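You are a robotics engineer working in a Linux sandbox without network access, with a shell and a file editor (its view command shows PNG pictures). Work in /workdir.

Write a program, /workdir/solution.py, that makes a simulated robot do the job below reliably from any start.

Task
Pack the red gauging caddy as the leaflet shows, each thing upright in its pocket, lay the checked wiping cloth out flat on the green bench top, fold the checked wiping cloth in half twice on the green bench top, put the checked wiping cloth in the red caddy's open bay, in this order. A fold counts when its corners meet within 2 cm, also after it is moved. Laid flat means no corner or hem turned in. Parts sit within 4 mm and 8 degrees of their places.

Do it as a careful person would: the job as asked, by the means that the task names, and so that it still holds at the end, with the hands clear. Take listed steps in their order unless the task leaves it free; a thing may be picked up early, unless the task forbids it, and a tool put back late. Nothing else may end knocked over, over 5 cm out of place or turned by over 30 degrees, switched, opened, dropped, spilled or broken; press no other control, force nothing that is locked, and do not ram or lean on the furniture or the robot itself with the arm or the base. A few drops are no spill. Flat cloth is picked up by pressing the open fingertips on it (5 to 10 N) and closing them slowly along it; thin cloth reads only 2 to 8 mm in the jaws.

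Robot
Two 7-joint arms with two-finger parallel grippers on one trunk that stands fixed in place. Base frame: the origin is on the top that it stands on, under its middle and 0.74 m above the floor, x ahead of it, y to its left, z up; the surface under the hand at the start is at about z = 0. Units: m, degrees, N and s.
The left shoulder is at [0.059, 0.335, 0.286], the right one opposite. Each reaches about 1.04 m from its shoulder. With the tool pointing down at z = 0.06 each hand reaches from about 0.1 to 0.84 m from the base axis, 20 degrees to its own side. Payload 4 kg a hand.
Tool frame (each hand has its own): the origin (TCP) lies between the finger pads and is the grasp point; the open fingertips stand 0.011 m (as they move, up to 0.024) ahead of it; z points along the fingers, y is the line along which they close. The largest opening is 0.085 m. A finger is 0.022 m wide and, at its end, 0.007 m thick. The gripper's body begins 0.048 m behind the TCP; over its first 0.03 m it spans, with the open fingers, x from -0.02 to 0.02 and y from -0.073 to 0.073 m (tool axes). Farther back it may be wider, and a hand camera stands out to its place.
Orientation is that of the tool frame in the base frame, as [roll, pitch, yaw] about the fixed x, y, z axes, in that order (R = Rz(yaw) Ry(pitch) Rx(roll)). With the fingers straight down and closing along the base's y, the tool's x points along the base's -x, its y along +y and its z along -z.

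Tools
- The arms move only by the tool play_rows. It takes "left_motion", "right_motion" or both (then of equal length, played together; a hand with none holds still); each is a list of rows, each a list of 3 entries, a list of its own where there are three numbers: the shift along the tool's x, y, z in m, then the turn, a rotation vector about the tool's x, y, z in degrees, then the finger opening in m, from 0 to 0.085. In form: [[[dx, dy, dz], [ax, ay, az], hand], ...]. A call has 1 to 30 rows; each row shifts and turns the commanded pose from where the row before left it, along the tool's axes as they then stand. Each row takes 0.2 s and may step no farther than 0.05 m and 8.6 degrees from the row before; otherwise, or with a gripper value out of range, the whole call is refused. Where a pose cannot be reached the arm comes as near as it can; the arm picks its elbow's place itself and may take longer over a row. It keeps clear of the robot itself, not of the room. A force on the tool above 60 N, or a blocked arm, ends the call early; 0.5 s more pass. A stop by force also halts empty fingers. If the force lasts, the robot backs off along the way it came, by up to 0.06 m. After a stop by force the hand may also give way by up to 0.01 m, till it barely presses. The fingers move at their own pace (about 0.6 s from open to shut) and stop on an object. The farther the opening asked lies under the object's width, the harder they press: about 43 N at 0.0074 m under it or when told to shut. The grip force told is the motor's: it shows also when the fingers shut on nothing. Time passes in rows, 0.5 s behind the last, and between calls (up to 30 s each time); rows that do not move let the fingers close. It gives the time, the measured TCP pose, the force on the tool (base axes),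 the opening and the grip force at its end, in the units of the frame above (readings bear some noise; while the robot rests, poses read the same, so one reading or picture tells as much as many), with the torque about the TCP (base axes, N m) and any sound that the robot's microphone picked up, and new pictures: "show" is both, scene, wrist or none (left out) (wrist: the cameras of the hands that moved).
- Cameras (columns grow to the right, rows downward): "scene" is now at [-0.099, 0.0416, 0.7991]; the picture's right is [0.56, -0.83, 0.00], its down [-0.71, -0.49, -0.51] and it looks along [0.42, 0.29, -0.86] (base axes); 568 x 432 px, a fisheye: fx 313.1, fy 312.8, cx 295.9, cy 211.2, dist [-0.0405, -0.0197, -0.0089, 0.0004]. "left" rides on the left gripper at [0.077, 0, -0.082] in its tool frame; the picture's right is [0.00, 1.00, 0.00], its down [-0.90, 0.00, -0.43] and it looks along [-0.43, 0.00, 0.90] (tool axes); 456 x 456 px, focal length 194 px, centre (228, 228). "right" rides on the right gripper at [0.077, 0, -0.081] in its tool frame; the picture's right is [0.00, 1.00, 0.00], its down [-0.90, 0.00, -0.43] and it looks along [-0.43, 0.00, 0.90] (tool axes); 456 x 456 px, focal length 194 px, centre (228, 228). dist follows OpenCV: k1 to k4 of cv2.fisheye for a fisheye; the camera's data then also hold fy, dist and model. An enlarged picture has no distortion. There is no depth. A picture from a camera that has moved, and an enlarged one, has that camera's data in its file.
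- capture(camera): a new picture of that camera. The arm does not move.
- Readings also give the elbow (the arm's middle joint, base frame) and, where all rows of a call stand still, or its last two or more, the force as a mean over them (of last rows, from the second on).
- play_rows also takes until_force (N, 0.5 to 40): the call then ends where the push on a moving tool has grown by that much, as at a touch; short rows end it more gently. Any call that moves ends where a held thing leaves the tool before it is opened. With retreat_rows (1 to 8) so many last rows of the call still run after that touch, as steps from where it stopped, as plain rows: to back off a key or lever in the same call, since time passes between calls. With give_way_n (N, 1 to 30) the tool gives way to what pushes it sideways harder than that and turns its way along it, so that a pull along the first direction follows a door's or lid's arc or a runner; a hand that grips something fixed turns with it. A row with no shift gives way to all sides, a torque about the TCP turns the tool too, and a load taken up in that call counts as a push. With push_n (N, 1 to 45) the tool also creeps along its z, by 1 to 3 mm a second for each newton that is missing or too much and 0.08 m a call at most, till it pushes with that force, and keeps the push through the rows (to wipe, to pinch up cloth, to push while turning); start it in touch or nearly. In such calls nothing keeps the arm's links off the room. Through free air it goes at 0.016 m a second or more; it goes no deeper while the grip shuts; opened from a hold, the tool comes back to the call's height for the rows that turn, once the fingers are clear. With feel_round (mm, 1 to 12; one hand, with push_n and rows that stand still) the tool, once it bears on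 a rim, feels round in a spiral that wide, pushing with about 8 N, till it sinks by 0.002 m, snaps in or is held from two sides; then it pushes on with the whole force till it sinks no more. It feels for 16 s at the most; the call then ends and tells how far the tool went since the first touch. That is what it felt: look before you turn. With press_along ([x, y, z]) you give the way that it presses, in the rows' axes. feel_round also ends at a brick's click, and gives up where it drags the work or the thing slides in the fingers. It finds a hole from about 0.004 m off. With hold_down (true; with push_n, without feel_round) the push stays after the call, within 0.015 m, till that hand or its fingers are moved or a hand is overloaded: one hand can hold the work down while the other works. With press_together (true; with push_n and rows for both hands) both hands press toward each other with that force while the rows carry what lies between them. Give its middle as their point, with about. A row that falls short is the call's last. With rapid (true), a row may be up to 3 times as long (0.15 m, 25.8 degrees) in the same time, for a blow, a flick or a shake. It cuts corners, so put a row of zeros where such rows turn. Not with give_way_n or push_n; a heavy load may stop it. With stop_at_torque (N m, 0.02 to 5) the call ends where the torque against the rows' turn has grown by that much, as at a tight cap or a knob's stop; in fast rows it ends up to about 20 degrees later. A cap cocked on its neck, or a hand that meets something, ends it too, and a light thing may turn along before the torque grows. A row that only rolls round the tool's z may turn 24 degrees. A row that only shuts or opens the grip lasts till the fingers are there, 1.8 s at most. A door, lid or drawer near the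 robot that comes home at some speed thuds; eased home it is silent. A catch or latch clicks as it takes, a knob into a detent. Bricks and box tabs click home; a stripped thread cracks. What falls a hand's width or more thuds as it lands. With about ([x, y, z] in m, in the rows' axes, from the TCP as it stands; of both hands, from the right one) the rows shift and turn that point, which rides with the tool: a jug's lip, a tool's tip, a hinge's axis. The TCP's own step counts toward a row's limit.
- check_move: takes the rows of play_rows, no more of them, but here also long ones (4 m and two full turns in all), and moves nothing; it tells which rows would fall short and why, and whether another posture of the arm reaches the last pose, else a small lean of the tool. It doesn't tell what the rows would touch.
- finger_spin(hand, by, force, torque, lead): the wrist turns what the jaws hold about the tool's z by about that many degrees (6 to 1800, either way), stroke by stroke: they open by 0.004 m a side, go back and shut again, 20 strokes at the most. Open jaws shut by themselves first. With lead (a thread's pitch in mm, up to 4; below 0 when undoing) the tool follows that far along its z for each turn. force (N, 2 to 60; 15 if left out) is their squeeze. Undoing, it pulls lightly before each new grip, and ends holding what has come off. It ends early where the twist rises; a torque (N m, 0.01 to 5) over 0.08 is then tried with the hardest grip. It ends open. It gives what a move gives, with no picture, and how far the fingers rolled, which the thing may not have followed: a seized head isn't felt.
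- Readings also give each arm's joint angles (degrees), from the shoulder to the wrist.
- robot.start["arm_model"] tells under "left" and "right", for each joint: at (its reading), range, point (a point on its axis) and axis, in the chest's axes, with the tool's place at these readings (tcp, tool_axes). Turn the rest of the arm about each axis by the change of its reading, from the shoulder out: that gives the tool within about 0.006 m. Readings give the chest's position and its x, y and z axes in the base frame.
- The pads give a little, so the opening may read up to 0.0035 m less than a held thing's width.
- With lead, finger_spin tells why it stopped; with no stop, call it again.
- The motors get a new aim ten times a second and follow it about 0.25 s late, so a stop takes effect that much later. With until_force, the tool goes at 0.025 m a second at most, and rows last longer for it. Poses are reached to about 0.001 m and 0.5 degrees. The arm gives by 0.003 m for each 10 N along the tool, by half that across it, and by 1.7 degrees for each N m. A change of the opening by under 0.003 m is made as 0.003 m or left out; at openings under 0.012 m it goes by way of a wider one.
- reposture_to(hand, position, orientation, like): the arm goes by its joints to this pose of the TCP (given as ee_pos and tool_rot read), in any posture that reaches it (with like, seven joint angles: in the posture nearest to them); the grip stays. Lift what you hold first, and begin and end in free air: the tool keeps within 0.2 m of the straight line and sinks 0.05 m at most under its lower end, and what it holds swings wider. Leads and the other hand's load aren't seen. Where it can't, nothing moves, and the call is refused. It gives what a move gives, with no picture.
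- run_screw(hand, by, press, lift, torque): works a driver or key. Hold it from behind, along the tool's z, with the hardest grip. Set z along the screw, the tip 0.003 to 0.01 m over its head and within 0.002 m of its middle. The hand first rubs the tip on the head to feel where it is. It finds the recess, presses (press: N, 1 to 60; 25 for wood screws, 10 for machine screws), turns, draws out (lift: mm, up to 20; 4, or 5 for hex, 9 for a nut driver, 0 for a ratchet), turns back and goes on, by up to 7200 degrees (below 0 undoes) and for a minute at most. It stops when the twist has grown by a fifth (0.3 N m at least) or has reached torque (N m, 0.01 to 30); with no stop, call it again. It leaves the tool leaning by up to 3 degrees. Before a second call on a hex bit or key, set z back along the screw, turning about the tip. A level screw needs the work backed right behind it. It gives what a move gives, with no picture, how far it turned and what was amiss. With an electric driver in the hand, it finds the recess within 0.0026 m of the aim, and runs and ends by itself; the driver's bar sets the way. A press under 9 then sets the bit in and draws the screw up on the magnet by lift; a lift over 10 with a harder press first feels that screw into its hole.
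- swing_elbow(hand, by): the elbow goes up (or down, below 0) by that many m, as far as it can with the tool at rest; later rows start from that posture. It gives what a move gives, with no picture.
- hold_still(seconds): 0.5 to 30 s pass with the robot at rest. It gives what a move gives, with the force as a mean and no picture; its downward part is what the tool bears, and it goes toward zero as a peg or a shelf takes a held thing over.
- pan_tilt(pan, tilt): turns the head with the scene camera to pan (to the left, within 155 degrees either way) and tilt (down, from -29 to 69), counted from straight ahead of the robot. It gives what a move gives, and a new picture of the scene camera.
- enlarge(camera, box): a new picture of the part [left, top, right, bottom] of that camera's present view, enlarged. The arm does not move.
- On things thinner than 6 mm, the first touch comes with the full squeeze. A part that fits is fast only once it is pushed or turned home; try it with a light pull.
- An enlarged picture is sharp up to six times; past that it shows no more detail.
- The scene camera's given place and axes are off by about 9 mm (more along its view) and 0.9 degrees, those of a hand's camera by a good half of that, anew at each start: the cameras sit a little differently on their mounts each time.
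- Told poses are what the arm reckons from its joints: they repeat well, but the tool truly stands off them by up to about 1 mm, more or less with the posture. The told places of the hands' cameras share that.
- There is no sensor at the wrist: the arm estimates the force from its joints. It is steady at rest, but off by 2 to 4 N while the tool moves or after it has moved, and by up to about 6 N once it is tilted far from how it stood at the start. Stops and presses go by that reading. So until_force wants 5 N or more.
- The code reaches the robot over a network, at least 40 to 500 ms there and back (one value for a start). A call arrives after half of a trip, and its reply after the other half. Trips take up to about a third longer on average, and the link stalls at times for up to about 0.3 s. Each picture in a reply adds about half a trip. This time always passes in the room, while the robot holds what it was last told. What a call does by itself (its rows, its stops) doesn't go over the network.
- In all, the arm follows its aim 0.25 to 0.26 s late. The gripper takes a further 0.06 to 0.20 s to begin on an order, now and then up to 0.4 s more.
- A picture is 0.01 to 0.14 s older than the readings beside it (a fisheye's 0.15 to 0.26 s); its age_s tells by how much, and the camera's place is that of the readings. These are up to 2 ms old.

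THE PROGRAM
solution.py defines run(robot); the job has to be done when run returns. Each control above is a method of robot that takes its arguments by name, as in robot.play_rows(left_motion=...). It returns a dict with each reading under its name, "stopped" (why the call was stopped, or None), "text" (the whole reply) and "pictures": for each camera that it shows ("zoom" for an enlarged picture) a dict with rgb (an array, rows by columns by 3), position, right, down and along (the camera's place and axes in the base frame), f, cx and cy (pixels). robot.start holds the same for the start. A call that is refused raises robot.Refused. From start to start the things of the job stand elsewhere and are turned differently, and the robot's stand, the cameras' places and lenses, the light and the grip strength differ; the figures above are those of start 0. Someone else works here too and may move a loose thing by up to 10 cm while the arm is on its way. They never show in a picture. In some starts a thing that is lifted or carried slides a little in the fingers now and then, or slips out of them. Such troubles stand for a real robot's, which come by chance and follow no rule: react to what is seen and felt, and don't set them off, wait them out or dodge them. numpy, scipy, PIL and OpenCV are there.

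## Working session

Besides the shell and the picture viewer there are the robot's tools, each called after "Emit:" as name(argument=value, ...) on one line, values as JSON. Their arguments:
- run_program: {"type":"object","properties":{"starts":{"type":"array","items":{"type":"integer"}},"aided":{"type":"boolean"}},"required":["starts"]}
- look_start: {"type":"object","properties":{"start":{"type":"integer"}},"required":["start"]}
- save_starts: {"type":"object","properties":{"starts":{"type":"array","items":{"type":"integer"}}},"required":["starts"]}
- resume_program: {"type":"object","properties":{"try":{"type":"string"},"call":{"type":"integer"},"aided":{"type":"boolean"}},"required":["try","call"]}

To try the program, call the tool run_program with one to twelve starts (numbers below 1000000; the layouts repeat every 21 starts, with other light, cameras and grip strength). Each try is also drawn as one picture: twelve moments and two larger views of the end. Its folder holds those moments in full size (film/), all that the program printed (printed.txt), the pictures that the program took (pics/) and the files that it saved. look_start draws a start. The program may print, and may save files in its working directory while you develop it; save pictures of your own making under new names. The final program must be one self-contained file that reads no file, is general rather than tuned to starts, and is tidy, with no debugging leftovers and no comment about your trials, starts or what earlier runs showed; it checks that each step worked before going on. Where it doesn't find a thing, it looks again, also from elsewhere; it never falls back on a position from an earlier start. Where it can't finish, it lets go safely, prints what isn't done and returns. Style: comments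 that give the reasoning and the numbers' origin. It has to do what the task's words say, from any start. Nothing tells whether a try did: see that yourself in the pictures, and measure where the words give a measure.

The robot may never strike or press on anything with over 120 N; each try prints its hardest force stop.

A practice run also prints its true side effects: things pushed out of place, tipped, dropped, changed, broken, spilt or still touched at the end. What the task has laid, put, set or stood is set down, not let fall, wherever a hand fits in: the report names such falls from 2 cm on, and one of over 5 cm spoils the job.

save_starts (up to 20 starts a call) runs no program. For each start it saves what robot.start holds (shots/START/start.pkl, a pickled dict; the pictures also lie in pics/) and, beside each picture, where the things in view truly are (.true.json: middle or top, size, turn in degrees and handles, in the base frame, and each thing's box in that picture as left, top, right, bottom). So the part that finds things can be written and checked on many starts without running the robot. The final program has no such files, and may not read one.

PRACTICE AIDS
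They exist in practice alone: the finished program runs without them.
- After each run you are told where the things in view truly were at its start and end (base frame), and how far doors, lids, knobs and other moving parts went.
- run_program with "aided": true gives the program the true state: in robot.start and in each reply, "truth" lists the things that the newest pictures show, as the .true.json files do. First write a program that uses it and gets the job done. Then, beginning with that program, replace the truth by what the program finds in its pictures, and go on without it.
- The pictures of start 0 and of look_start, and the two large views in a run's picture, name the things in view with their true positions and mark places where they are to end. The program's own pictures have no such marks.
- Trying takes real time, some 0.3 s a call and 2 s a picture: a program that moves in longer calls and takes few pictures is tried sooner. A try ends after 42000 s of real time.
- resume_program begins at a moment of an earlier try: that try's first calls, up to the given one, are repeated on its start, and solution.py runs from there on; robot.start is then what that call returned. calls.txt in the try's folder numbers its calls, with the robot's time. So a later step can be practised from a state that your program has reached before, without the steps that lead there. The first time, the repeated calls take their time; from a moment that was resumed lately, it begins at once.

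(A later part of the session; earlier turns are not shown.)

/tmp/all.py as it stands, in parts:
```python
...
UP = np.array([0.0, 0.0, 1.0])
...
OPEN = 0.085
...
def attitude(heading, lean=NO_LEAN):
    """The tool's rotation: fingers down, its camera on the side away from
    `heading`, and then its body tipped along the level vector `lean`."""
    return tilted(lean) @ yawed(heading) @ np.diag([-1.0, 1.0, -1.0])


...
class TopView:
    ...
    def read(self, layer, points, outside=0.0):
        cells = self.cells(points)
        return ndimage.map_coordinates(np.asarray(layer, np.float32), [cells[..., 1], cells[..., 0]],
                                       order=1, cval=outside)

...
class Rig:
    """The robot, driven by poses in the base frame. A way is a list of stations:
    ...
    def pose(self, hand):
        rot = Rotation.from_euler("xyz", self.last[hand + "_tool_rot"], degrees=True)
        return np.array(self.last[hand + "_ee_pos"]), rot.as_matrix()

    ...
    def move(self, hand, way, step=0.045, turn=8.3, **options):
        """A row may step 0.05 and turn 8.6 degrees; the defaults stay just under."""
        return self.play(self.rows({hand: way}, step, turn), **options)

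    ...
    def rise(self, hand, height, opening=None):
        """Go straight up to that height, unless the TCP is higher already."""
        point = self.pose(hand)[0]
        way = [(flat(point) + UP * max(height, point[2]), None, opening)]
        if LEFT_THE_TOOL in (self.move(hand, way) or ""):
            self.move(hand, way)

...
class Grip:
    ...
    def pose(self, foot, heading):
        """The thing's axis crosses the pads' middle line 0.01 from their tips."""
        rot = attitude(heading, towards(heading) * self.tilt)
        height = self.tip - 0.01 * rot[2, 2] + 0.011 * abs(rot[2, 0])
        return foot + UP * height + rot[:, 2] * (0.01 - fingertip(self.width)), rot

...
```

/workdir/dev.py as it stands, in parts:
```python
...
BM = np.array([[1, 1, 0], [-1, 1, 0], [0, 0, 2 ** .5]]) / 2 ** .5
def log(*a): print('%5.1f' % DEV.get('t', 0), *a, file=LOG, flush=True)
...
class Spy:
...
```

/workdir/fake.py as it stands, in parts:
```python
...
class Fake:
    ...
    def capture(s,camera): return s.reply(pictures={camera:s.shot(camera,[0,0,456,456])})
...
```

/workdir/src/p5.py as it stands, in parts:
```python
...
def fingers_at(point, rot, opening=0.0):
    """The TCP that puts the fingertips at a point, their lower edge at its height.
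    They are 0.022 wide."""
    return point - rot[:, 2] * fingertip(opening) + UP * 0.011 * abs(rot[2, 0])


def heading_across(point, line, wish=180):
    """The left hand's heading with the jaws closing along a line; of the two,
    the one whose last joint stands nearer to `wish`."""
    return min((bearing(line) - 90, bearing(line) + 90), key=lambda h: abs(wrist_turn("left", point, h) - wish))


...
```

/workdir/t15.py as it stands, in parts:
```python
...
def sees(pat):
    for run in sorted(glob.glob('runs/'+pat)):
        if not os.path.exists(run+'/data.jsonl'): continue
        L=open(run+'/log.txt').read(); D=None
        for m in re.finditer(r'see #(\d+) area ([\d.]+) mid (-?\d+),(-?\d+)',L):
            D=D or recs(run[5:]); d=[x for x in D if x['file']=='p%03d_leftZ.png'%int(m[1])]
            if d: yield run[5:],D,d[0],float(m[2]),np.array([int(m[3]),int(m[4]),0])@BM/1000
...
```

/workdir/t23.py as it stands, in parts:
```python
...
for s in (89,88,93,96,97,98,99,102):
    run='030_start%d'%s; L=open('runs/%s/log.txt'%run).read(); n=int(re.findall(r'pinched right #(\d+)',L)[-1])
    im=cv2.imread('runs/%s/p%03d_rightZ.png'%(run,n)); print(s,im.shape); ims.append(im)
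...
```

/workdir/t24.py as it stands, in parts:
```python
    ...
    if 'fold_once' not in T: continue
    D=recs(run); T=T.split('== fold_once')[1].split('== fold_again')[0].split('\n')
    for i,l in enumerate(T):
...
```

View /tmp/a.png

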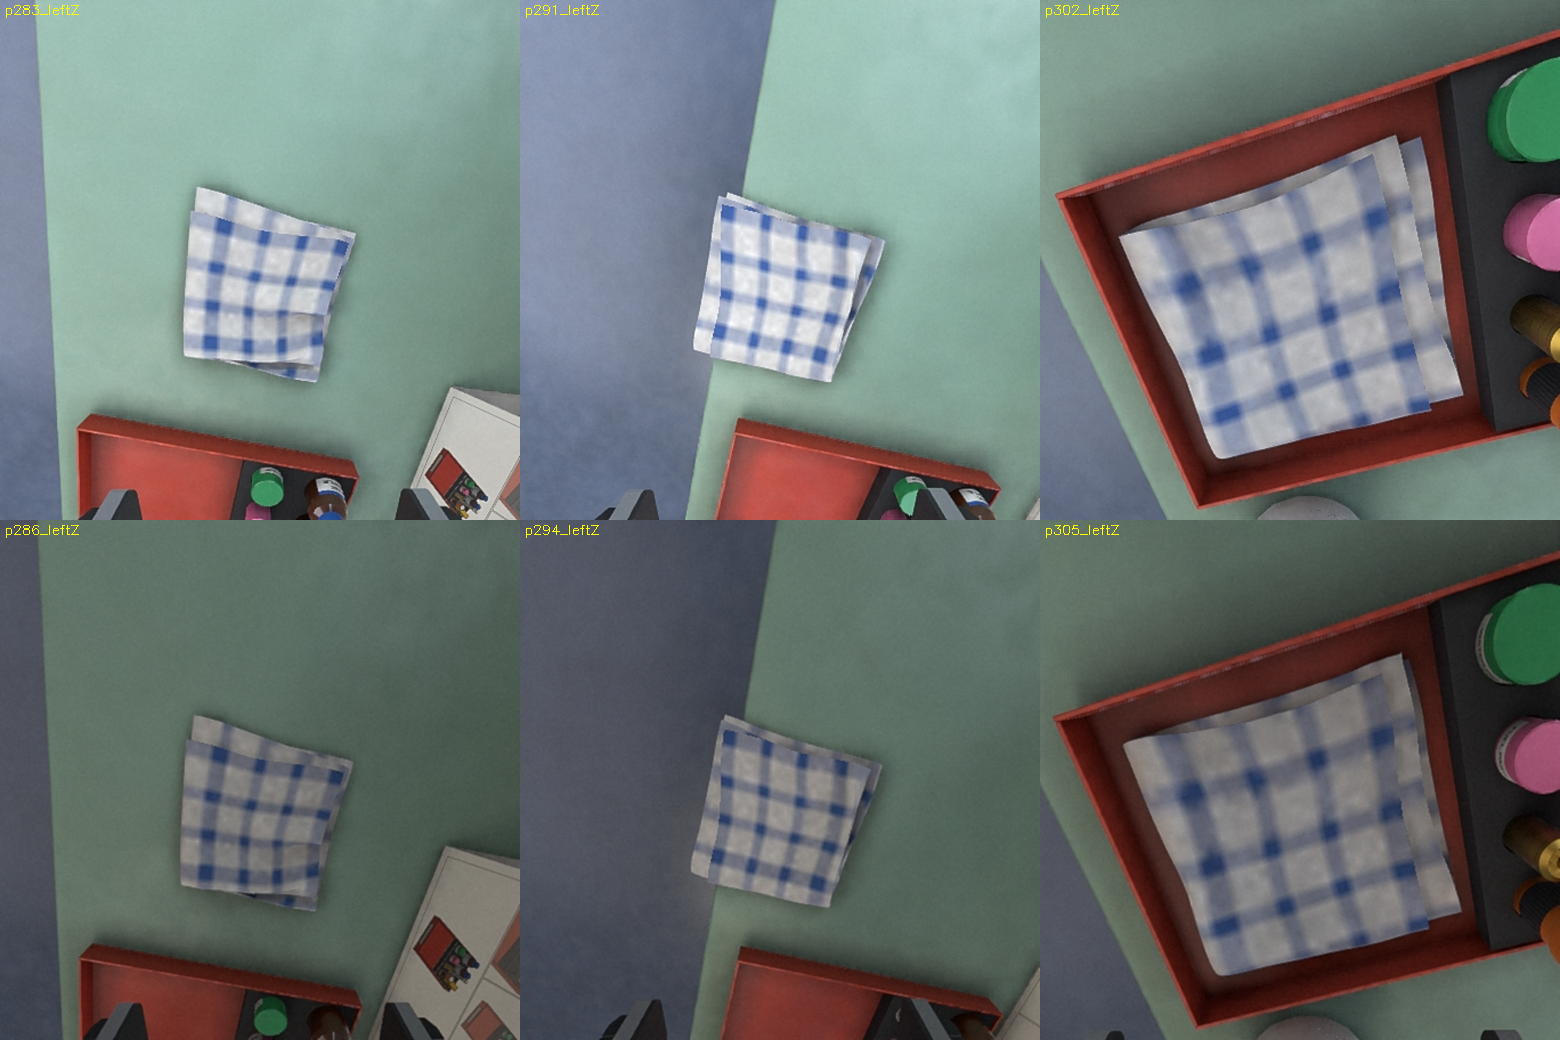

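```bash
cd /workdir && head -c 1500 runs/036_start125/data.jsonl; echo; cat dev.py | head -80; tail -22 runs/036_start125/calls.txt | cut -c1-260
```

```text
{"file": "p005_scene.png", "camera": "scene", "t": 11.2, "tag": null, "mount": [0.0, 0.0, 0.0, 0.0, 0.0, 0.0], "rot": null, "pos": null, "width": null, "truth": [{"name": "dip bottle", "centre": [0.288, -0.088, 0.048], "size": [0.046, 0.046, 0.095], "yaw": 45.0, "tilt": 0, "foot_top_z": [0.0, 0.095]}, {"name": "dip bottle", "centre": [0.241, -0.032, 0.048], "size": [0.046, 0.046, 0.095], "yaw": -39.0, "tilt": 0, "foot_top_z": [0.0, 0.095]}, {"name": "dip tape", "centre": [0.276, 0.138, 0.032], "size": [0.024, 0.06, 0.064], "yaw": -13.0, "tilt": 0, "foot_top_z": [0.0, 0.064]}, {"name": "water paste tub", "centre": [0.211, 0.216, 0.026], "size": [0.039, 0.039, 0.052], "yaw": 57.0, "tilt": 0, "foot_top_z": [0.0, 0.052]}, {"name": "fuel paste tub", "centre": [0.177, 0.049, 0.029], "size": [0.033, 0.033, 0.058], "yaw": -161.0, "tilt": 0, "foot_top_z": [0.0, 0.058]}, {"name": "dip weight", "centre": [0.126, 0.237, 0.044], "size": [0.022, 0.022, 0.088], "yaw": 69.0, "tilt": 0, "foot_top_z": [0.0, 0.088]}, {"name": "safety torch", "centre": [0.13, 0.105, 0.048], "size": [0.032, 0.032, 0.096], "yaw": 17.0, "tilt": 0, "foot_top_z": [0.0, 0.096]}, {"name": "cased thermometer", "centre": [0.117, -0.018, 0.072], "size": [0.018, 0.018, 0.136], "yaw": -135.0, "tilt": 0, "foot_top_z": [0.004, 0.14]}, {"name": "checked wiping cloth", "centre": [0.528, 0.59, 0.004], "corners": [[0.64, 0.473, 0.004], [0.738, 0.635, 0.001], [0.425, 0.697, 0.011], [0.315, 0.532, 0.014]], "top_z": 0.026, "own_corn


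# ======== development hooks (never in the final file)
import json, time, os, functools, traceback
np.set_printoptions(precision=1, suppress=True, linewidth=220)
LOG = open('log.txt', 'w'); DAT = open('data.jsonl', 'w'); T0 = time.time(); DEV = {'truth': {}, 'n': 0, 'depth': 0}
BM = np.array([[1, 1, 0], [-1, 1, 0], [0, 0, 2 ** .5]]) / 2 ** .5
def log(*a): print('%5.1f' % DEV.get('t', 0), *a, file=LOG, flush=True)
def mm(x): return ','.join('%.1f' % (k * 1000) for k in x)
def show(x):
    if isinstance(x, Thing): return '<%s %s>' % (x.kind.name, mm(x.place.at))
    if isinstance(x, Kind): return x.name
    if isinstance(x, Place): return '(%s y%.1f)' % (mm(x.at), x.yaw)
    if isinstance(x, Grip): return 'G(%s tip%.0f sl%.0f tilt%d %d>%d m%.1f)' % (x.hand, x.tip * 1000, x.slack * 1000, x.tilt, x.taking, x.putting, x.merit * 1000)
    if isinstance(x, np.ndarray): return mm(x) if x.ndim == 1 and len(x) < 7 else '[..]'
    if isinstance(x, (tuple, list)): return '[' + ' '.join(show(k) for k in x[:6]) + ']'
    if isinstance(x, (float, np.floating)): return '%.4g' % x
    if isinstance(x, (bool, np.bool_, int, str, np.integer)) or x is None: return str(x)
    return '_'
def trace(owner, *names):
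    for name in names:
        def wrapf(f, name=name):
            @functools.wraps(f)
            def g(*a, **k):
                before = ' '.join(s for s in map(show, a) if s != '_'); r = f(*a, **k); log(name, before, '->', show(r)); return r
            return g
        if owner is None: globals()[name] = wrapf(globals()[name])
        else: setattr(owner, name, wrapf(getattr(owner, name)))
def ticket(n, tag):
    for i in range(100):
        try: os.mkdir('/tmp/ticket_%s_%d' % (tag, i)); return i % n
        except FileExistsError: pass
class Spy:
    def __init__(s, robot): s.r = robot; s.start = robot.start; s.Refused = robot.Refused; s.last = robot.start; s.seen(robot.start)
    def seen(s, r):
        used = set()
        for t in r.get('truth') or []:
            if 'centre' in t and 'cloth' not in t['name']:
                old = DEV['truth'].setdefault(t['name'], []); c = np.array(t['centre'])
                if len(old) < (2 if 'bottle' in t['name'] else 1) and all(length(o['centre'] - c) > .03 for o in old): old.append(t); continue
                if 'bottle' in t['name']:
                    allb = [x for x in r['truth'] if x['name'] == t['name']]
                    if len(allb) == 2: DEV['truth'][t['name']] = allb
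                    if t['tilt'] > 5: log('   TRUE bottle tilt', t['tilt'], mm(c))
                    continue
                o = old[0]; d = length(o['centre'] - c)
                if d > .0025 or abs(o['tilt'] - t['tilt']) > 2:
                    if t['foot_top_z'][0] < .004 or t['tilt'] > 3 or t['name'] in ('gauging caddy', 'leaflet'): log('   TRUE', t['name'], mm(o['centre']), '>', mm(c), 'tilt', t['tilt'], 'yaw', t['yaw'], 'foot', t['foot_top_z'][0])
                    old[0] = t
            elif 'cloth' in t['name']: DEV['cloth'] = t
    def __getattr__(s, name):
        def call(**k):
            r = getattr(s.r, name)(**k); DEV['n'] += 1
            if name == 'check_move':
                bad = [x for key, x in r.items() if 'short' in key]
                if bad: log('   check', str(bad)[:110])
                return r
            if 't' in r: DEV['t'] = r['t']
            if 'left_ee_pos' in r: s.last = r
            s.seen(r)
            if name == 'play_rows' and (r['stopped'] or 'feel_round' in k or 'until_force' in k and DEV.get('verbose')):
                h = 'left' if 'left_motion' in k else 'right'
                log('   #%d' % DEV['n'], h, 'feel' if 'feel_round' in k else '', mm(r[h + '_ee_pos']), 'w %.1f' % (r[h + '_grip_width'] * 1000), 'F', np.array(r[h + '_ft_force']), str(r['stopped'])[:70])
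            for cam, p in (r.get('pictures') or {}).items():
                c = k.get('camera', cam); f = 'p%03d_%s%s.png' % (DEV['n'], c, 'Z' if cam == 'zoom' else '')
                cv2.imwrite(f, p['rgb'][:, :, ::-1])
                print(json.dumps(dict(file=f, camera=c, t=DEV.get('t'), tag=DEV.get('tag'), mount=DEV['rig'].mount[c].tolist() if 'rig' in DEV else None, rot=s.last.get(c + '_tool_rot'), pos=s.last.get(c + '_ee_pos'), width=s.last.get(c + '_grip_width'), truth=r.get('truth'),
                                      cam={a: np.array(x).tolist() for a, x in p.items() if a != 'rgb'}), default=lambda x: np.array(x).tolist()), file=DAT, flush=True)
            return r
        return call
_move = Rig.move
def move(self, hand, way, *a, **k):
    r = _move(self, hand, way, *a, **k); e = self.pose(hand)[0] - way[-1][0]
    if not r and length(e) > .008 and 'push_n' not in k: log('   SHORT', hand, mm(e), self.last[hand + '_joint angles'])
    return r
Rig.move = move
def truth_err(thing):
    T = DEV['truth'].get(thing.kind.name, [])
    return min((flat(thing.place.at - t['centre']) for t in T), key=length)[:2] if T else []
283 443.7 s enlarge
284 446.1 s play_rows
285 446.9 s play_rows
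286 448.1 s play_rows
287 453.6 s play_rows
288 454.6 s play_rows
289 457.6 s play_rows
290 457.7 s capture
291 457.9 s enlarge
292 462.0 s play_rows
293 463.6 s play_rows
294 464.6 s play_rows
295 467.0 s play_rows
296 473.2 s play_rows
297 477.0 s play_rows
298 482.2 s play_rows
299 485.0 s play_rows
300 487.2 s play_rows
301 487.3 s capture
302 487.5 s enlarge
303 491.2 s play_rows
304 493.9 s reposture_to
```

```bash
cd /workdir && cat src/p1.py
```

```text
# ---------------------------------------------------------------- moving and looking

# The robot stops with these words also when cloth that clung to an open finger drops off.
LEFT_THE_TOOL = "left the tool"


def turning(begin, change, count):
    """The tool's rotation before each of `count` even steps of its heading and
    lean, and each step as a rotation vector in the tool's own axes."""
    rots = np.array([attitude(state[0], state[1:]) for state in np.linspace(begin, begin + change, count + 1)])
    return rots[:-1], Rotation.from_matrix(np.swapaxes(rots[:-1], 1, 2) @ rots[1:]).as_rotvec(degrees=True)


class Rig:
    """The robot, driven by poses in the base frame. A way is a list of stations:
    the TCP's place, the tool's rotation and the opening (None: as before)."""

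    def __init__(self, robot):
        self.robot = robot
        self.last = robot.start
        self.asked = {hand: OPEN for hand in HANDS}
        self.mount = {camera: np.zeros(6) for camera in HANDS + ("scene",)}
        self.metered = set()

    def pose(self, hand):
        rot = Rotation.from_euler("xyz", self.last[hand + "_tool_rot"], degrees=True)
        return np.array(self.last[hand + "_ee_pos"]), rot.as_matrix()

    def is_at(self, hand, point, within):
        return length(self.pose(hand)[0] - point) < within

    def is_turned(self, hand, rot):
        return Rotation.from_matrix(self.pose(hand)[1].T @ rot).magnitude() < np.radians(4)

    def width(self, hand):
        return self.last[hand + "_grip_width"]

    def rows(self, ways, step, turn):
        """Rows for one or both hands along their ways, in step with each other.
        The tool turns the way round that keeps the last joint off its stop."""
        rows = {hand: [] for hand in ways}
        now = {hand: (*self.pose(hand), self.asked[hand]) for hand in ways}
        for stations in zip(*ways.values()):
            legs, count = {}, 1
            for hand, (goal, rot, opening) in zip(ways, stations):
                point, before, was = now[hand]
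                now[hand] = (goal, before if rot is None else rot, was if opening is None else opening)
                (heading, lean), (new_heading, new_lean) = map(heading_and_lean, (before, now[hand][1]))
                swing = (wrist_turn(hand, goal, new_heading) - wrist_turn(hand, point, heading)
                         + wrap(bearing(goal - SHOULDER[hand]) - bearing(point - SHOULDER[hand])))
                legs[hand] = (goal - point, np.array([heading, *lean]), np.array([swing, *(new_lean - lean)]))
                # Turning and leaning add up unevenly, so the fastest quarter counts.
                angle = 4.12 * np.linalg.norm(turning(*legs[hand][1:], 4)[1], axis=1).max()
                count = max(count, int(np.ceil(max(length(goal - point) / step, angle / turn))))
            for hand, (shift, begin, change) in legs.items():
                rows[hand] += [[(rot.T @ shift / count).tolist(), twist.tolist(), float(now[hand][2])]
                               for rot, twist in zip(*turning(begin, change, count))]
        return rows

    def play(self, rows, **options):
        """Play rows, 30 to a call. Gives the reason for an early stop, or None."""
        for first in range(0, len(next(iter(rows.values()))), 30):
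            part = {hand + "_motion": rows[hand][first:first + 30] for hand in rows}
            self.last = self.robot.play_rows(**part, **options)
            for hand in rows:
                self.asked[hand] = part[hand + "_motion"][-1][2]
            if self.last["stopped"]:
                return self.last["stopped"]
        return None

    def move(self, hand, way, step=0.045, turn=8.3, **options):
        """A row may step 0.05 and turn 8.6 degrees; the defaults stay just under."""
        return self.play(self.rows({hand: way}, step, turn), **options)

    def jaws(self, hand, openings, **options):
        """Stand still and go through these openings, one to a row."""
        return self.play({hand: [[[0, 0, 0], [0, 0, 0], float(w)] for w in openings]}, **options)

    def rise(self, hand, height, opening=None):
        """Go straight up to that height, unless the TCP is higher already."""
        point = self.pose(hand)[0]
        way = [(flat(point) + UP * max(height, point[2]), None, opening)]
        if LEFT_THE_TOOL in (self.move(hand, way) or ""):
            self.move(hand, way)

    def joints(self, hand):
        return np.array(self.last[hand + "_joint angles"])

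    def is_twisted(self, hand):
        """Rows let the elbow drift to one side, until a joint meets its stop."""
        return abs(self.joints(hand)[2]) > 40

    def pose_at(self, hand, joints):
        """The tool's pose at these joint angles, by the arm's model."""
        model = self.robot.start["arm_model"][hand]
        point, rot = np.array(model["tcp"]), np.array(model["tool_axes"]).T
        for axis, on, at, angle in list(zip(model["axis"], model["point"], model["at"], joints))[::-1]:
            turn = Rotation.from_rotvec(unit(axis) * (angle - at), degrees=True).as_matrix()
            point, rot = on + turn @ (point - on), turn @ rot
        return point + self.robot.start["chest position"], rot

    def untwist(self, hand, point, rot):
        """Go by the joints to a pose in free air, with the elbow straight over the
        line from shoulder to wrist. The two arms count their turns opposite ways.
        Where the robot refuses so wide a swing, it is made in parts."""
        sign = 1 if hand == "right" else -1
        swing = bearing(point - rot[:, 2] * WRIST_TO_TCP - SHOULDER[hand])
        roll = wrist_turn(hand, point, heading_and_lean(rot)[0]) - 180
        like = np.array([sign * swing, 20, 0, 70, 0, 90 - length(heading_and_lean(rot)[1]) * 0.7, sign * roll])
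        for parts in (1, 3, 5):
            between = np.linspace(self.joints(hand), like, parts + 1)[1:]
            try:
                for joints, (at, turned) in zip(between, [self.pose_at(hand, q) for q in between[:-1]] + [(point, rot)]):
                    self.last = self.robot.reposture_to(
                        hand=hand, position=at.tolist(), like=joints.tolist(),
                        orientation=Rotation.from_matrix(turned).as_euler("xyz", degrees=True).tolist())
                return
            except self.robot.Refused:
                continue

    def can_follow(self, hand, way):
        rows = self.rows({hand: way}, 1.0, 60)[hand]
        try:
            reply = self.robot.check_move(**{hand + "_motion": rows})
        except self.robot.Refused:
            return False
        return not reply.get(hand + " hand would fall short")

    def picture(self, camera, data):
        axes = np.array([data["right"], data["down"], data["along"]]).T
        return Picture(data, axes if camera == "scene" else self.pose(camera)[1], self.mount[camera])

    def look(self, camera):
        return self.picture(camera, self.robot.capture(camera=camera)["pictures"][camera])

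    def enlarge(self, camera, wide, middle, half):
        size = np.array(wide.rgb.shape[1::-1])
        half = int(np.clip(half, 40, size.min() // 2))
        x, y = np.clip(middle, half, size - half).astype(int).tolist()
        reply = self.robot.enlarge(camera=camera, box=[x - half, y - half, x + half, y + half])
        return self.picture(camera, reply["pictures"]["zoom"])

    def meter(self, camera, wide):
        """A camera's enlargements keep the exposure of their first three. In strong
        light these show the brightest patch, or the bench would later clip to white."""
        self.metered.add(camera)
        brightness = cv2.blur(wide.rgb[..., 1], (81, 81))
        for _ in range(3 * (brightness.max() > 170)):
            self.enlarge(camera, wide, np.unravel_index(brightness.argmax(), brightness.shape)[::-1], 40)

    def look_closely(self, camera, wide, points):
        """An enlarged picture of the part of `wide` that shows these points. The
        exposure flickers by a tenth, so a much clipped one is taken again."""
        if camera not in self.metered:
            self.meter(camera, wide)
        pixels, pictures = wide.pixel(points), []
        while len(pictures) < 4 and all(picture.clipped > 0.15 for picture in pictures):
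            pictures.append(self.enlarge(camera, wide, (pixels.min(0) + pixels.max(0)) / 2,
                                         np.ptp(pixels, axis=0).max() / 2 + 6))
        return min(pictures, key=lambda picture: picture.clipped)
```

```bash
cd /workdir && for r in 035_start103 035_start104 035_start105 035_start106 035_start107 035_start110 035_start111 035_start112 035_start113 035_start114 036_start115 036_start116 036_start117 036_start118 036_start120 036_start121 036_start122 036_start125 030_start96 030_start101; do echo "$r $(sed -n '/== stow/,$p' runs/$r/log.txt | grep -E '#[0-9]+ left|slide |rect|untwist|overhang' | head -6 | sed -E 's/stopped in.*//; s/true in rect.*//; s/^ *[0-9.]+ +//; s/ +/ /g; s/tip.*//' | tr '\n' '|')"; done; grep -E "^(28[3-9]) " runs/036_start125/calls.txt; cat runs/036_start125/printed.txt | tail -5
```

```text
035_start103 rect 736,71,0 yaw 89.5 |#141 left 470.7,571.3,14.2 w 85.1 F [ 0.7 -3.4 2.6] |slide 736,71,0 [('709,181,0', 89), ('709,231,0', 89)]|rect 707,232,0 yaw 179.3 |overhang 725,290,4 w 3.9 True F [-1.7 -3.4 1. ] |
035_start104 rect 736,64,0 yaw 88.6 |#147 left 476.4,566.0,16.2 w 85.2 F [-0.1 0. 2.2] |slide 736,64,0 [('711,179,0', 89), ('711,229,0', 89)]|rect 707,230,0 yaw 178.0 |overhang 728,289,4 w 4.5 True F [ 1. 4.5 -3. ] |
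035_start105 rect 735,70,0 yaw 88.4 |#144 left 471.4,569.0,15.2 w 85.3 F [ 1.2 -0.7 2.8] |slide 735,70,0 [('710,180,0', 90), ('710,230,0', 90)]|rect 706,231,0 yaw 179.0 |overhang 725,289,4 w 4.4 True F [-0.8 4.5 2.3] |untwist left [-33. 22. 43. 74. -15. 89. 14.] > [-60. 20. 1. 73. -0. 88. 1.] True|
035_start106 rect 738,70,0 yaw 89.0 |#151 left 473.3,571.4,15.3 w 85.1 F [-1.1 0.6 3.4] |slide 738,70,0 [('711,181,0', 89), ('711,231,0', 89)]|rect 710,232,0 yaw 179.4 |overhang 729,290,4 w 4.4 True F [ 1.3 -0.7 3. ] |untwist left [-34. 22. 41. 74. -14. 89. 14.] > [-61. 19. -0. 73. 0. 87. 1.] True|
035_start107 rect 735,66,0 yaw 88.4 |#144 left 473.7,566.5,14.9 w 85.0 F [-0.1 0.3 2.5] |slide 735,66,0 [('709,180,0', 90), ('709,230,0', 90)]|rect 707,230,0 yaw 178.6 |overhang 727,289,4 w 3.9 True F [-0.6 3.4 2.7] |untwist left [-35. 22. 40. 74. -14. 90. 13.] > [-61. 20. -0. 73. 0. 88. 0.] True|
035_start110 rect 734,68,0 yaw 89.0 |#144 left 472.3,567.4,15.1 w 85.1 F [-0.4 -1.6 2.7] |slide 734,68,0 [('709,180,0', 89), ('709,230,0', 89)]|rect 707,231,0 yaw 178.0 |overhang 727,289,4 w 3.8 True F [-0.7 -3.8 3.5] |
035_start111 rect 735,72,0 yaw 90.4 |#147 left 469.0,571.4,15.9 w 85.1 F [1.6 0.5 3.7] |slide 735,72,0 [('710,181,0', 88), ('709,231,0', 88)]|rect 711,232,0 yaw 178.6 |overhang 730,291,4 w 4.0 True F [ 0.1 -2.2 0.2] |untwist left [-97. 32. -66. 71. 29. 94. -24.] > [-61. 20. -0. 73. -0. 88. 1.] True|
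035_start112 rect 733,65,0 yaw 89.4 |#143 left 472.4,564.3,15.1 w 85.3 F [0.6 1. 2.3] |slide 733,65,0 [('709,179,0', 89), ('709,229,0', 89)]|rect 707,230,0 yaw 178.8 |overhang 726,289,4 w 3.9 True F [ 2.2 -0.6 6.3] |untwist left [-34. 22. 42. 74. -14. 90. 13.] > [-60. 20. 1. 72. -0. 88. 1.] True|
035_start113 rect 735,71,0 yaw 89.5 |#146 left 469.7,569.5,15.2 w 85.2 F [-0.6 -0.2 2.3] |slide 735,71,0 [('708,181,0', 89), ('708,231,0', 89)]|rect 705,233,0 yaw 179.1 |overhang 724,291,4 w 4.4 True F [-1.1 -0.3 1.7] |untwist left [-34. 22. 42. 74. -14. 90. 14.] > [-60. 20. 0. 73. 0. 88. 1.] True|
035_start114 rect 735,69,0 yaw 88.2 |#158 left 471.9,569.0,15.3 w 85.1 F [0.3 0.3 4.4] |slide 735,69,0 [('710,181,0', 90), ('710,231,0', 90)]|rect 706,233,0 yaw 178.6 |overhang 726,291,4 w 4.0 True F [-1. -0.3 2.4] |
036_start115 rect 736,69,0 yaw 89.6 |#286 left 471.7,568.8,14.9 w 85.1 F [-0.5 -1.6 1.6] |slide 736,69,0 [('710,181,0', 88), ('710,231,0', 88)]|rect 706,233,0 yaw 179.0 |overhang 725,290,4 w 4.0 True F [-1. -1.3 -1.3] |
036_start116 rect 736,72,0 yaw 88.4 |#158 left 469.4,571.5,15.1 w 85.1 F [-1.5 -0.2 2.3] |slide 736,72,0 [('710,182,0', 90), ('710,232,0', 90)]|rect 710,234,0 yaw 179.6 |overhang 728,291,4 w 3.8 True F [ 2.5 -4.5 2.3] |
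036_start117 rect 735,75,0 yaw 90.2 |#289 left 467.6,572.8,14.6 w 85.1 F [-0.3 -0.9 2.4] |slide 735,75,0 [('710,183,0', 88), ('710,233,0', 88)]|rect 710,233,0 yaw 178.2 |overhang 730,292,4 w 4.0 True F [-1.3 -1.1 1. ] |
036_start118 rect 735,71,0 yaw 86.8 |#283 left 469.7,570.5,16.6 w 85.6 F [-1.6 1.5 3.6] |slide 735,71,0 [('710,181,0', 91), ('710,231,0', 91)]|rect 707,233,0 yaw 178.2 |overhang 726,291,4 w 4.0 True F [-0.4 3.7 3.1] |
036_start120 rect 737,70,0 yaw 89.0 |#458 left 472.0,570.5,14.8 w 85.1 F [-0.7 -0.2 0.9] |slide 737,70,0 [('711,181,0', 89), ('712,231,0', 89)]|rect 710,231,0 yaw 179.2 |overhang 729,290,4 w 4.0 True F [-0.6 0.9 -1.2] |
036_start121 rect 735,68,0 yaw 88.1 |#141 left 472.6,568.3,16.0 w 85.1 F [-1.2 1.1 3.4] |slide 735,68,0 [('712,180,0', 90), ('712,230,0', 90)]|rect 711,228,0 yaw 178.7 |overhang 730,289,4 w 3.8 True F [-4.2 1.4 4.5] |untwist left [-33. 22. 42. 74. -14. 90. 14.] > [-61. 20. -0. 73. 0. 88. 0.] True|
036_start122 rect 737,72,0 yaw 89.3 |#287 left 471.0,572.4,15.0 w 85.1 F [-0.9 -0.2 2.8] |slide 737,72,0 [('711,182,0', 89), ('711,232,0', 89)]|rect 711,232,0 yaw 178.1 |overhang 731,291,4 w 3.8 True F [-0.2 0.4 1.4] |
036_start125 rect 738,67,0 yaw 88.9 |#286 left 475.1,569.6,14.8 w 85.1 F [0.9 0.6 1.9] |slide 738,67,0 [('710,180,0', 89), ('709,230,0', 89)]|rect 709,227,0 yaw 178.9 |overhang 728,289,4 w 4.5 True F [ 1.7 -1.4 -2.6] |untwist left [-34. 22. 42. 74. -15. 89. 14.] > [-61. 19. 0. 73. -0. 88. 1.] True|
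030_start96 rect 737,67,0 yaw 88.0 |#197 left 474.3,568.8,15.1 w 85.1 F [-1.8 1.5 2.5] |slide 737,67,0 [('711,180,0', 90), ('711,230,0', 90)]|rect 708,230,0 yaw 177.8 |overhang 729,290,4 w 4.3 True F [1.4 0.7 1.8] |
030_start101 rect 737,71,0 yaw 89.0 |#535 left 471.1,571.0,14.9 w 85.1 F [ 1.9 -2.1 0.4] |slide 737,71,0 [('709,181,0', 89), ('709,231,0', 89)]|rect 708,232,0 yaw 179.0 |overhang 727,290,4 w 3.9 True F [-1.7 -0.4 -2.7] |untwist left [-34. 22. 42. 74. -14. 90. 14.] > [-61. 19. -0. 73. 0. 87. 1.] True|
283 443.7 s enlarge
284 446.1 s play_rows
285 446.9 s play_rows
286 448.1 s play_rows
287 453.6 s play_rows
288 454.6 s play_rows
289 457.6 s play_rows
```

```bash
cd /workdir && grep -l "resume\|is resumed" *.py | head; cat mk2.py; sed -n 275,284p runs/036_start125/calls.txt; grep -n "def wrist_turn" -A22 src/p0.py; grep -n "def attitude" -A12 src/p0.py; grep -n "def travel" -A45 src/p3.py
```

```text
# mk2.py [exp.py] -> solution.py = src/p*.py (+ dev.py + exp)
import sys,glob
s=''.join(open(f).read() for f in sorted(glob.glob('/workdir/src/p*.py')))
if len(sys.argv)>1: s+=open('/workdir/dev.py').read()+''.join(open(f).read() for f in sys.argv[1:])
open('/workdir/solution.py','w').write(s); compile(s,'solution.py','exec')
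275 425.2 s play_rows
276 426.2 s play_rows
277 428.6 s play_rows
278 435.2 s play_rows
279 438.2 s play_rows
280 440.8 s play_rows
281 443.4 s play_rows
282 443.5 s capture
283 443.7 s enlarge
284 446.1 s play_rows
90:def wrist_turn(hand, point, heading):
91-    """How far the last joint stands from its stop, 0 to 360. It cannot pass
92-    the heading that points straight away from the arm's own base."""
93-    return (heading - bearing(point - SHOULDER[hand])) % 360
94-
95-
96-def wrist_distance(hand, point, rot):
97-    return length(point - rot[:, 2] * WRIST_TO_TCP - SHOULDER[hand])
98-
99-
100-def in_reach(hand, point, rot):
101-    return WRIST_RANGE[0] <= wrist_distance(hand, point, rot) <= WRIST_RANGE[1]
102-
103-
104-def lean_to_reach(hand, point):
105-    """The least lean, to or from the arm's base, that brings a TCP in reach."""
106-    outward = unit(flat(point - SHOULDER[hand]))
107-    for angle in sorted(range(-60, 45), key=abs):
108-        rot = attitude(0, outward * angle)
109-        if in_reach(hand, point, rot):
110-            return outward * angle
111-    return NO_LEAN
112-
76:def attitude(heading, lean=NO_LEAN):
77-    """The tool's rotation: fingers down, its camera on the side away from
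78-    `heading`, and then its body tipped along the level vector `lean`."""
79-    return tilted(lean) @ yawed(heading) @ np.diag([-1.0, 1.0, -1.0])
80-
81-
82-def heading_and_lean(rot):
83-    """The inverse of attitude()."""
84-    body = -rot[:, 2]
85-    spread = length(body[:2])
86-    lean = flat(body) / max(spread, 1e-9) * np.degrees(np.arctan2(spread, body[2]))
87-    return bearing(-(tilted(-lean) @ rot)[:, 0]), lean
88-
145:    def travel(self, hand, point, rot, opening=None):
146-        """Take the empty hand to a pose, clear of everything. Where the arm falls
147-        short, it starts once more from its parking place, untwisted."""
148-        rig = self.rig
149-        opening = rig.asked[hand] if opening is None else opening
150-        for again in (False, True):
151-            for _ in range(2):
152-                way = self.room.route(hand, rig.pose(hand), (point, rot), hand_balls(opening))
153-                stop = rig.move(hand, [(at, turned, opening) for at, turned, _ in way])
154-                if LEFT_THE_TOOL not in (stop or ""):
155-                    break
156-            if stop or again or rig.is_at(hand, point, 0.012):
157-                break
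158-            # On that way the tool may sink by 0.05, and the leaflet is 0.265 high.
159-            rig.rise(hand, 0.36)
160-            if rig.pose(hand)[0][2] > 0.32:
161-                rig.untwist(hand, *self.parking(hand))
162-        return rig.is_at(hand, point, 0.012)
163-
164-    def parking(self, hand):
165-        """Out of the other arm's way and out of the scene camera's view of the things:
166-        the left hand beyond the bench's edge, the right one high along the wall."""
167-        angle, radius, height, lean = (15, 0.45, 0.36, 0) if hand == "left" else (0, 0.7, 0.72, 75)
168-        outward = towards(self.room.bench.yaw + angle)
169-        return (flat(SHOULDER[hand]) + outward * radius + UP * height,
170-                attitude(bearing(-outward), -outward * lean))
171-
172-    def is_parked(self, hand):
173-        return self.rig.is_at(hand, self.parking(hand)[0], 0.02)
174-
175-    def park(self, hand):
176-        point, rot = self.parking(hand)
177-        if (self.is_parked(hand) or self.travel(hand, point, rot)) and self.rig.is_twisted(hand):
178-            self.rig.untwist(hand, point, rot)
179-
180-    def viewpoint(self, hand, target, distance, turn=180):
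181-        """The pose from which the hand's camera sees a point, that far off."""
182-        heading, lean = bearing(target - SHOULDER[hand]) + turn, NO_LEAN
183-        for _ in range(4):
184-            rot = attitude(heading, lean)
185-            point = target - rot @ (CAMERA_AT + CAMERA_AIM * distance)
186-            if in_reach(hand, point, rot):
187-                break
188-            lean = lean_to_reach(hand, point) * 1.1
189-        return point, rot
190-
```

```bash
cd /workdir && cat > e20.py <<'E'
def C(): return np.array(DEV['cloth']['own_corners']) @ BM.T * 1000
def run(robot):
    rig = DEV['rig'] = Rig(Spy(robot)); rig.robot.capture(camera='left')
    at = lambda u, v, z=0: np.array([u, v, z]) @ BM
    def shear(): c = C(); return np.r_[(c[0] + c[3] - c[1] - c[2])[:2] / 2, c.mean(0)[:2]]
    u = .738; p = at(u, .067); rot = attitude(heading_across(p, at(0, 1), 135))
    for push, step in ((7, .01), (7, .025), (4, .01), (12, .01), (4, .025), (7, .005), (7, .01), (2.5, .015)):
        for d in (.1, -.1):
            p = at(u, .067); s0 = shear()
            rig.move('left', [(fingers_at(p + UP * .05, rot, OPEN), rot, OPEN)])
            rig.move('left', [(fingers_at(p + UP * .009, rot, OPEN), rot, None)])
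            rig.move('left', [(fingers_at(p - UP * .006, rot, OPEN), rot, None)], until_force=5.0)
            z = rig.pose('left')[0][2]; t = rig.last['t']; s1 = shear()
            u += d
            rig.move('left', [(at(u, .067, z), rot, None)], step=step, push_n=push)
            F = np.array(rig.last['left_ft_force']) @ BM.T; z2 = rig.pose('left')[0][2]; t = rig.last['t'] - t
            rig.rise('left', z + .055)
            log('LEG', push, step, d, 'land', s1 - s0, 'slide', shear() - s1, 'now', shear()[:2], 'F', F, 'z %.1f %.1f t %.1f' % (z * 1000, z2 * 1000, t), 'free F', np.array(rig.last['left_ft_force']) @ BM.T)
E
python mk2.py e20.py
```

```text
(no output)
```

Emit:
resume_program(try="036_start125", call=281, aided=true)

```text
start 125: the program ran to its end; ended at 554 s after 82 calls; force stops 0; side effects: none; picture: runs/037_start125/film.png
truly, at the start (base frame, m): dip bottle middle [0.288, -0.088, 0.048], turned 45.0 degrees; dip bottle middle [0.241, -0.032, 0.048], turned -39.0 degrees; dip tape middle [0.276, 0.138, 0.032], turned -13.0 degrees; water paste tub middle [0.211, 0.216, 0.026], turned 57.0 degrees; fuel paste tub middle [0.177, 0.049, 0.029], turned -161.0 degrees; dip weight middle [0.126, 0.237, 0.044], turned 69.0 degrees; safety torch middle [0.13, 0.105, 0.048], turned 17.0 degrees; cased thermometer middle [0.117, -0.018, 0.072], turned -135.0 degrees; checked wiping cloth middle [0.528, 0.59, 0.004], its own corners [[0.486, 0.63, 0.002], [0.315, 0.532, 0.014], [0.619, 0.58, 0.002], [0.738, 0.635, 0.001]], 69% lying open; green bench top top [0.403, 0.304, 0.0], turned -135.0 degrees; red caddy's open bay top [0.218, 0.425, 0.004], turned -135.0 degrees; leaflet middle [0.545, 0.137, 0.133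], turned -130.0 degrees; gauging caddy middle [0.269, 0.375, 0.019], turned -135.0 degrees
truly, at the end (base frame, m): dip bottle middle [0.412, 0.329, 0.056], turned 104.0 degrees; dip bottle middle [0.368, 0.285, 0.056], turned 37.0 degrees; dip tape middle [0.31, 0.231, 0.04], turned 45.0 degrees; water paste tub middle [0.361, 0.382, 0.034], turned 103.0 degrees; fuel paste tub middle [0.324, 0.346, 0.037], turned -26.0 degrees; dip weight middle [0.287, 0.317, 0.052], turned 148.0 degrees; safety torch middle [0.261, 0.284, 0.056], turned 107.0 degrees; cased thermometer middle [0.316, 0.284, 0.076], turned -60.0 degrees; checked wiping cloth middle [0.469, 0.579, 0.005], its own corners [[0.573, 0.585, 0.008], [0.566, 0.573, 0.001], [0.577, 0.575, 0.002], [0.581, 0.584, 0.002]], 28% lying open; red caddy's open bay top [0.218, 0.425, 0.004], turned -135.0 degrees; gauging caddy middle [0.269, 0.375, 0.019], turned -135.0 degrees; leaflet middle [0.545, 0.137, 0.133], turned -130.0 degrees
```

```bash
cd /workdir; grep LEG runs/037_start125/log.txt | sed -E 's/ +/ /g'
```

```text
451.4 LEG 7 0.01 0.1 land [10.3 2.5 0.5 -1.9] slide [ 0.4 0.4 100.9 0.5] now [7.8 2.8] F [-3.3 -0.8 6. ] z 14.7 13.8 t 2.6 free F [ 1.7 -1. -2.7]
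458.2 LEG 7 0.01 -0.1 land [0.4 0.4 0.5 0.5] slide [ 0. 0. -97.9 0.4] now [8.1 3.2] F [ 3.7 -0.4 7. ] z 15.0 13.8 t 2.8 free F [ 2.2 -2.8 -1.9]
463.7 LEG 7 0.025 0.1 land [ 0. 0. 0. -0.7] slide [ 0. 0. 99.7 0.7] now [8.1 3.2] F [-1.4 -1.1 6.6] z 15.0 14.1 t 1.4 free F [-0.7 -2.3 -2.9]
470.6 LEG 7 0.025 -0.1 land [-0. -0. 1.4 0. ] slide [ 0.4 -0.4 -100.6 2.3] now [8.5 2.8] F [ 4.5 -2. 7. ] z 15.3 14.2 t 1.6 free F [ 2.2 -2.1 0.5]
477.4 LEG 4 0.01 0.1 land [ 0. -0. 0.7 0.7] slide [-0.4 0.4 99.5 -0.5] now [8.1 3.2] F [-0.4 -1.8 4.3] z 15.1 14.8 t 2.8 free F [ 1.1 -0.2 -2.1]
484.3 LEG 4 0.01 -0.1 land [-0. 0. 0.7 -0.7] slide [ 0.7 -0.7 -101.5 1.1] now [8.8 2.5] F [ 0.8 -0.1 3.5] z 15.2 14.8 t 2.8 free F [ 2.2 0.1 -3.1]
491.6 LEG 12 0.01 0.1 land [ 0.4 0.4 1.2 -0.2] slide [ 1.8 0.4 99.5 1.2] now [11. 3.2] F [-2.8 -2.8 12.8] z 15.1 12.2 t 2.7 free F [ 0.7 -0.4 -1.7]
498.6 LEG 12 0.01 -0.1 land [-1.4 0. 0.7 -0. ] slide [ 1.4 -0. -99. 3.5] now [11. 3.2] F [ 5.5 1.3 11.4] z 15.2 12.2 t 2.8 free F [ 0.5 -1.5 -1.1]
505.1 LEG 4 0.025 0.1 land [ 0. 0.7 -0.4 -0.7] slide [ 0. -0.7 100.8 -0.7] now [11. 3.2] F [ 0.4 -1. 3.1] z 15.2 14.8 t 1.6 free F [ 2.5 -3.4 -1.3]
511.6 LEG 4 0.025 -0.1 land [0. 0. 0. 0.] slide [ 0.7 0.7 -100.1 0.4] now [11.7 3.9] F [ 3. -1.1 2.5] z 15.1 14.9 t 1.6 free F [ 0.8 0.1 -0.8]
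520.1 LEG 7 0.005 0.1 land [-0.7 -0.7 0.4 -1.1] slide [ 0.7 0.7 100.1 3.9] now [11.7 3.9] F [-0.6 0.6 6.1] z 15.1 14.3 t 4.6 free F [ 2.4 -1.3 -1.6]
529.0 LEG 7 0.005 -0.1 land [-0.7 0.7 1.1 0.4] slide [ 0.4 -1.1 -100.9 1.6] now [11.3 3.5] F [ 5.1 -0.3 7.8] z 15.7 13.7 t 4.8 free F [ 2.1 -0.1 -1.4]
535.5 LEG 7 0.01 0.1 land [-1.1 0.4 0.2 -0.5] slide [ 0.7 -0. 97.9 1.4] now [11. 3.9] F [ 0.9 -0.9 5.2] z 15.3 14.1 t 2.6 free F [ 1.3 -1.9 -0.9]
542.3 LEG 7 0.01 -0.1 land [-0.4 -0.4 0.9 0.2] slide [ 1.1 0.4 -100.2 1.9] now [11.7 3.9] F [4.5 0. 9.2] z 15.8 13.7 t 2.8 free F [ 1.1 0.7 -0.3]
548.2 LEG 2.5 0.015 0.1 land [ 0.4 0.4 0.9 -0.5] slide [-0.7 -0.7 98.6 1.1] now [11.3 3.5] F [0.1 1.3 1.7] z 15.6 15.2 t 2.0 free F [ 0.4 1.6 -2.8]
554.3 LEG 2.5 0.015 -0.1 land [0.4 0.4 1.9 0.5] slide [ -0.4 -0.4 -102.4 -1.9] now [11.3 3.5] F [ 2.3 -0.8 0.9] z 15.9 15.4 t 2.0 free F [ 0.4 -0.4 -0.4]
```

```bash
cd /workdir && cat > t31.py <<'E'
# t31.py run... : crop of the F2 picture and the edge picture
import sys,re,cv2,numpy as np,glob
ims=[]
for r in sys.argv[1:]:
    L=open('runs/%s/log.txt'%r).read(); L=L[L.index('== fold_again'):]; ns=re.findall(r'see #(\d+)',L); col=[]
    for n in ns[-2:]:
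        im=cv2.imread('runs/%s/p%03d_leftZ.png'%(r,int(n))); h,w=im.shape[:2]
        g=im.astype(float); m=(g[...,0]-g[...,2]>40)&(g[...,0]-g[...,1]>25); m[:, :w//4]=0; m[3*h//4:]=0; ys,xs=np.nonzero(m); x,y=int(np.median(xs)),int(np.median(ys)); d=int(w*.23)
        x=np.clip(x,d,w-d); y=np.clip(y,d,h-d); c=cv2.resize(im[y-d:y+d,x-d:x+d],(390,390),interpolation=cv2.INTER_CUBIC).astype(float); c=np.clip(c*215/np.percentile(c,98),0,255).astype(np.uint8)
        cv2.putText(c,r,(3,14),0,.5,(0,255,255),1); col.append(c)
    ims.append(np.vstack(col))
cv2.imwrite('/tmp/a.png',np.vstack([np.hstack(ims[i:i+4]) for i in range(0,len(ims),4)]))
E
python t31.py 036_start125 036_start117 036_start120 036_start115 036_start118 036_start122 036_start121 035_start106
```

```text
(no output)
```

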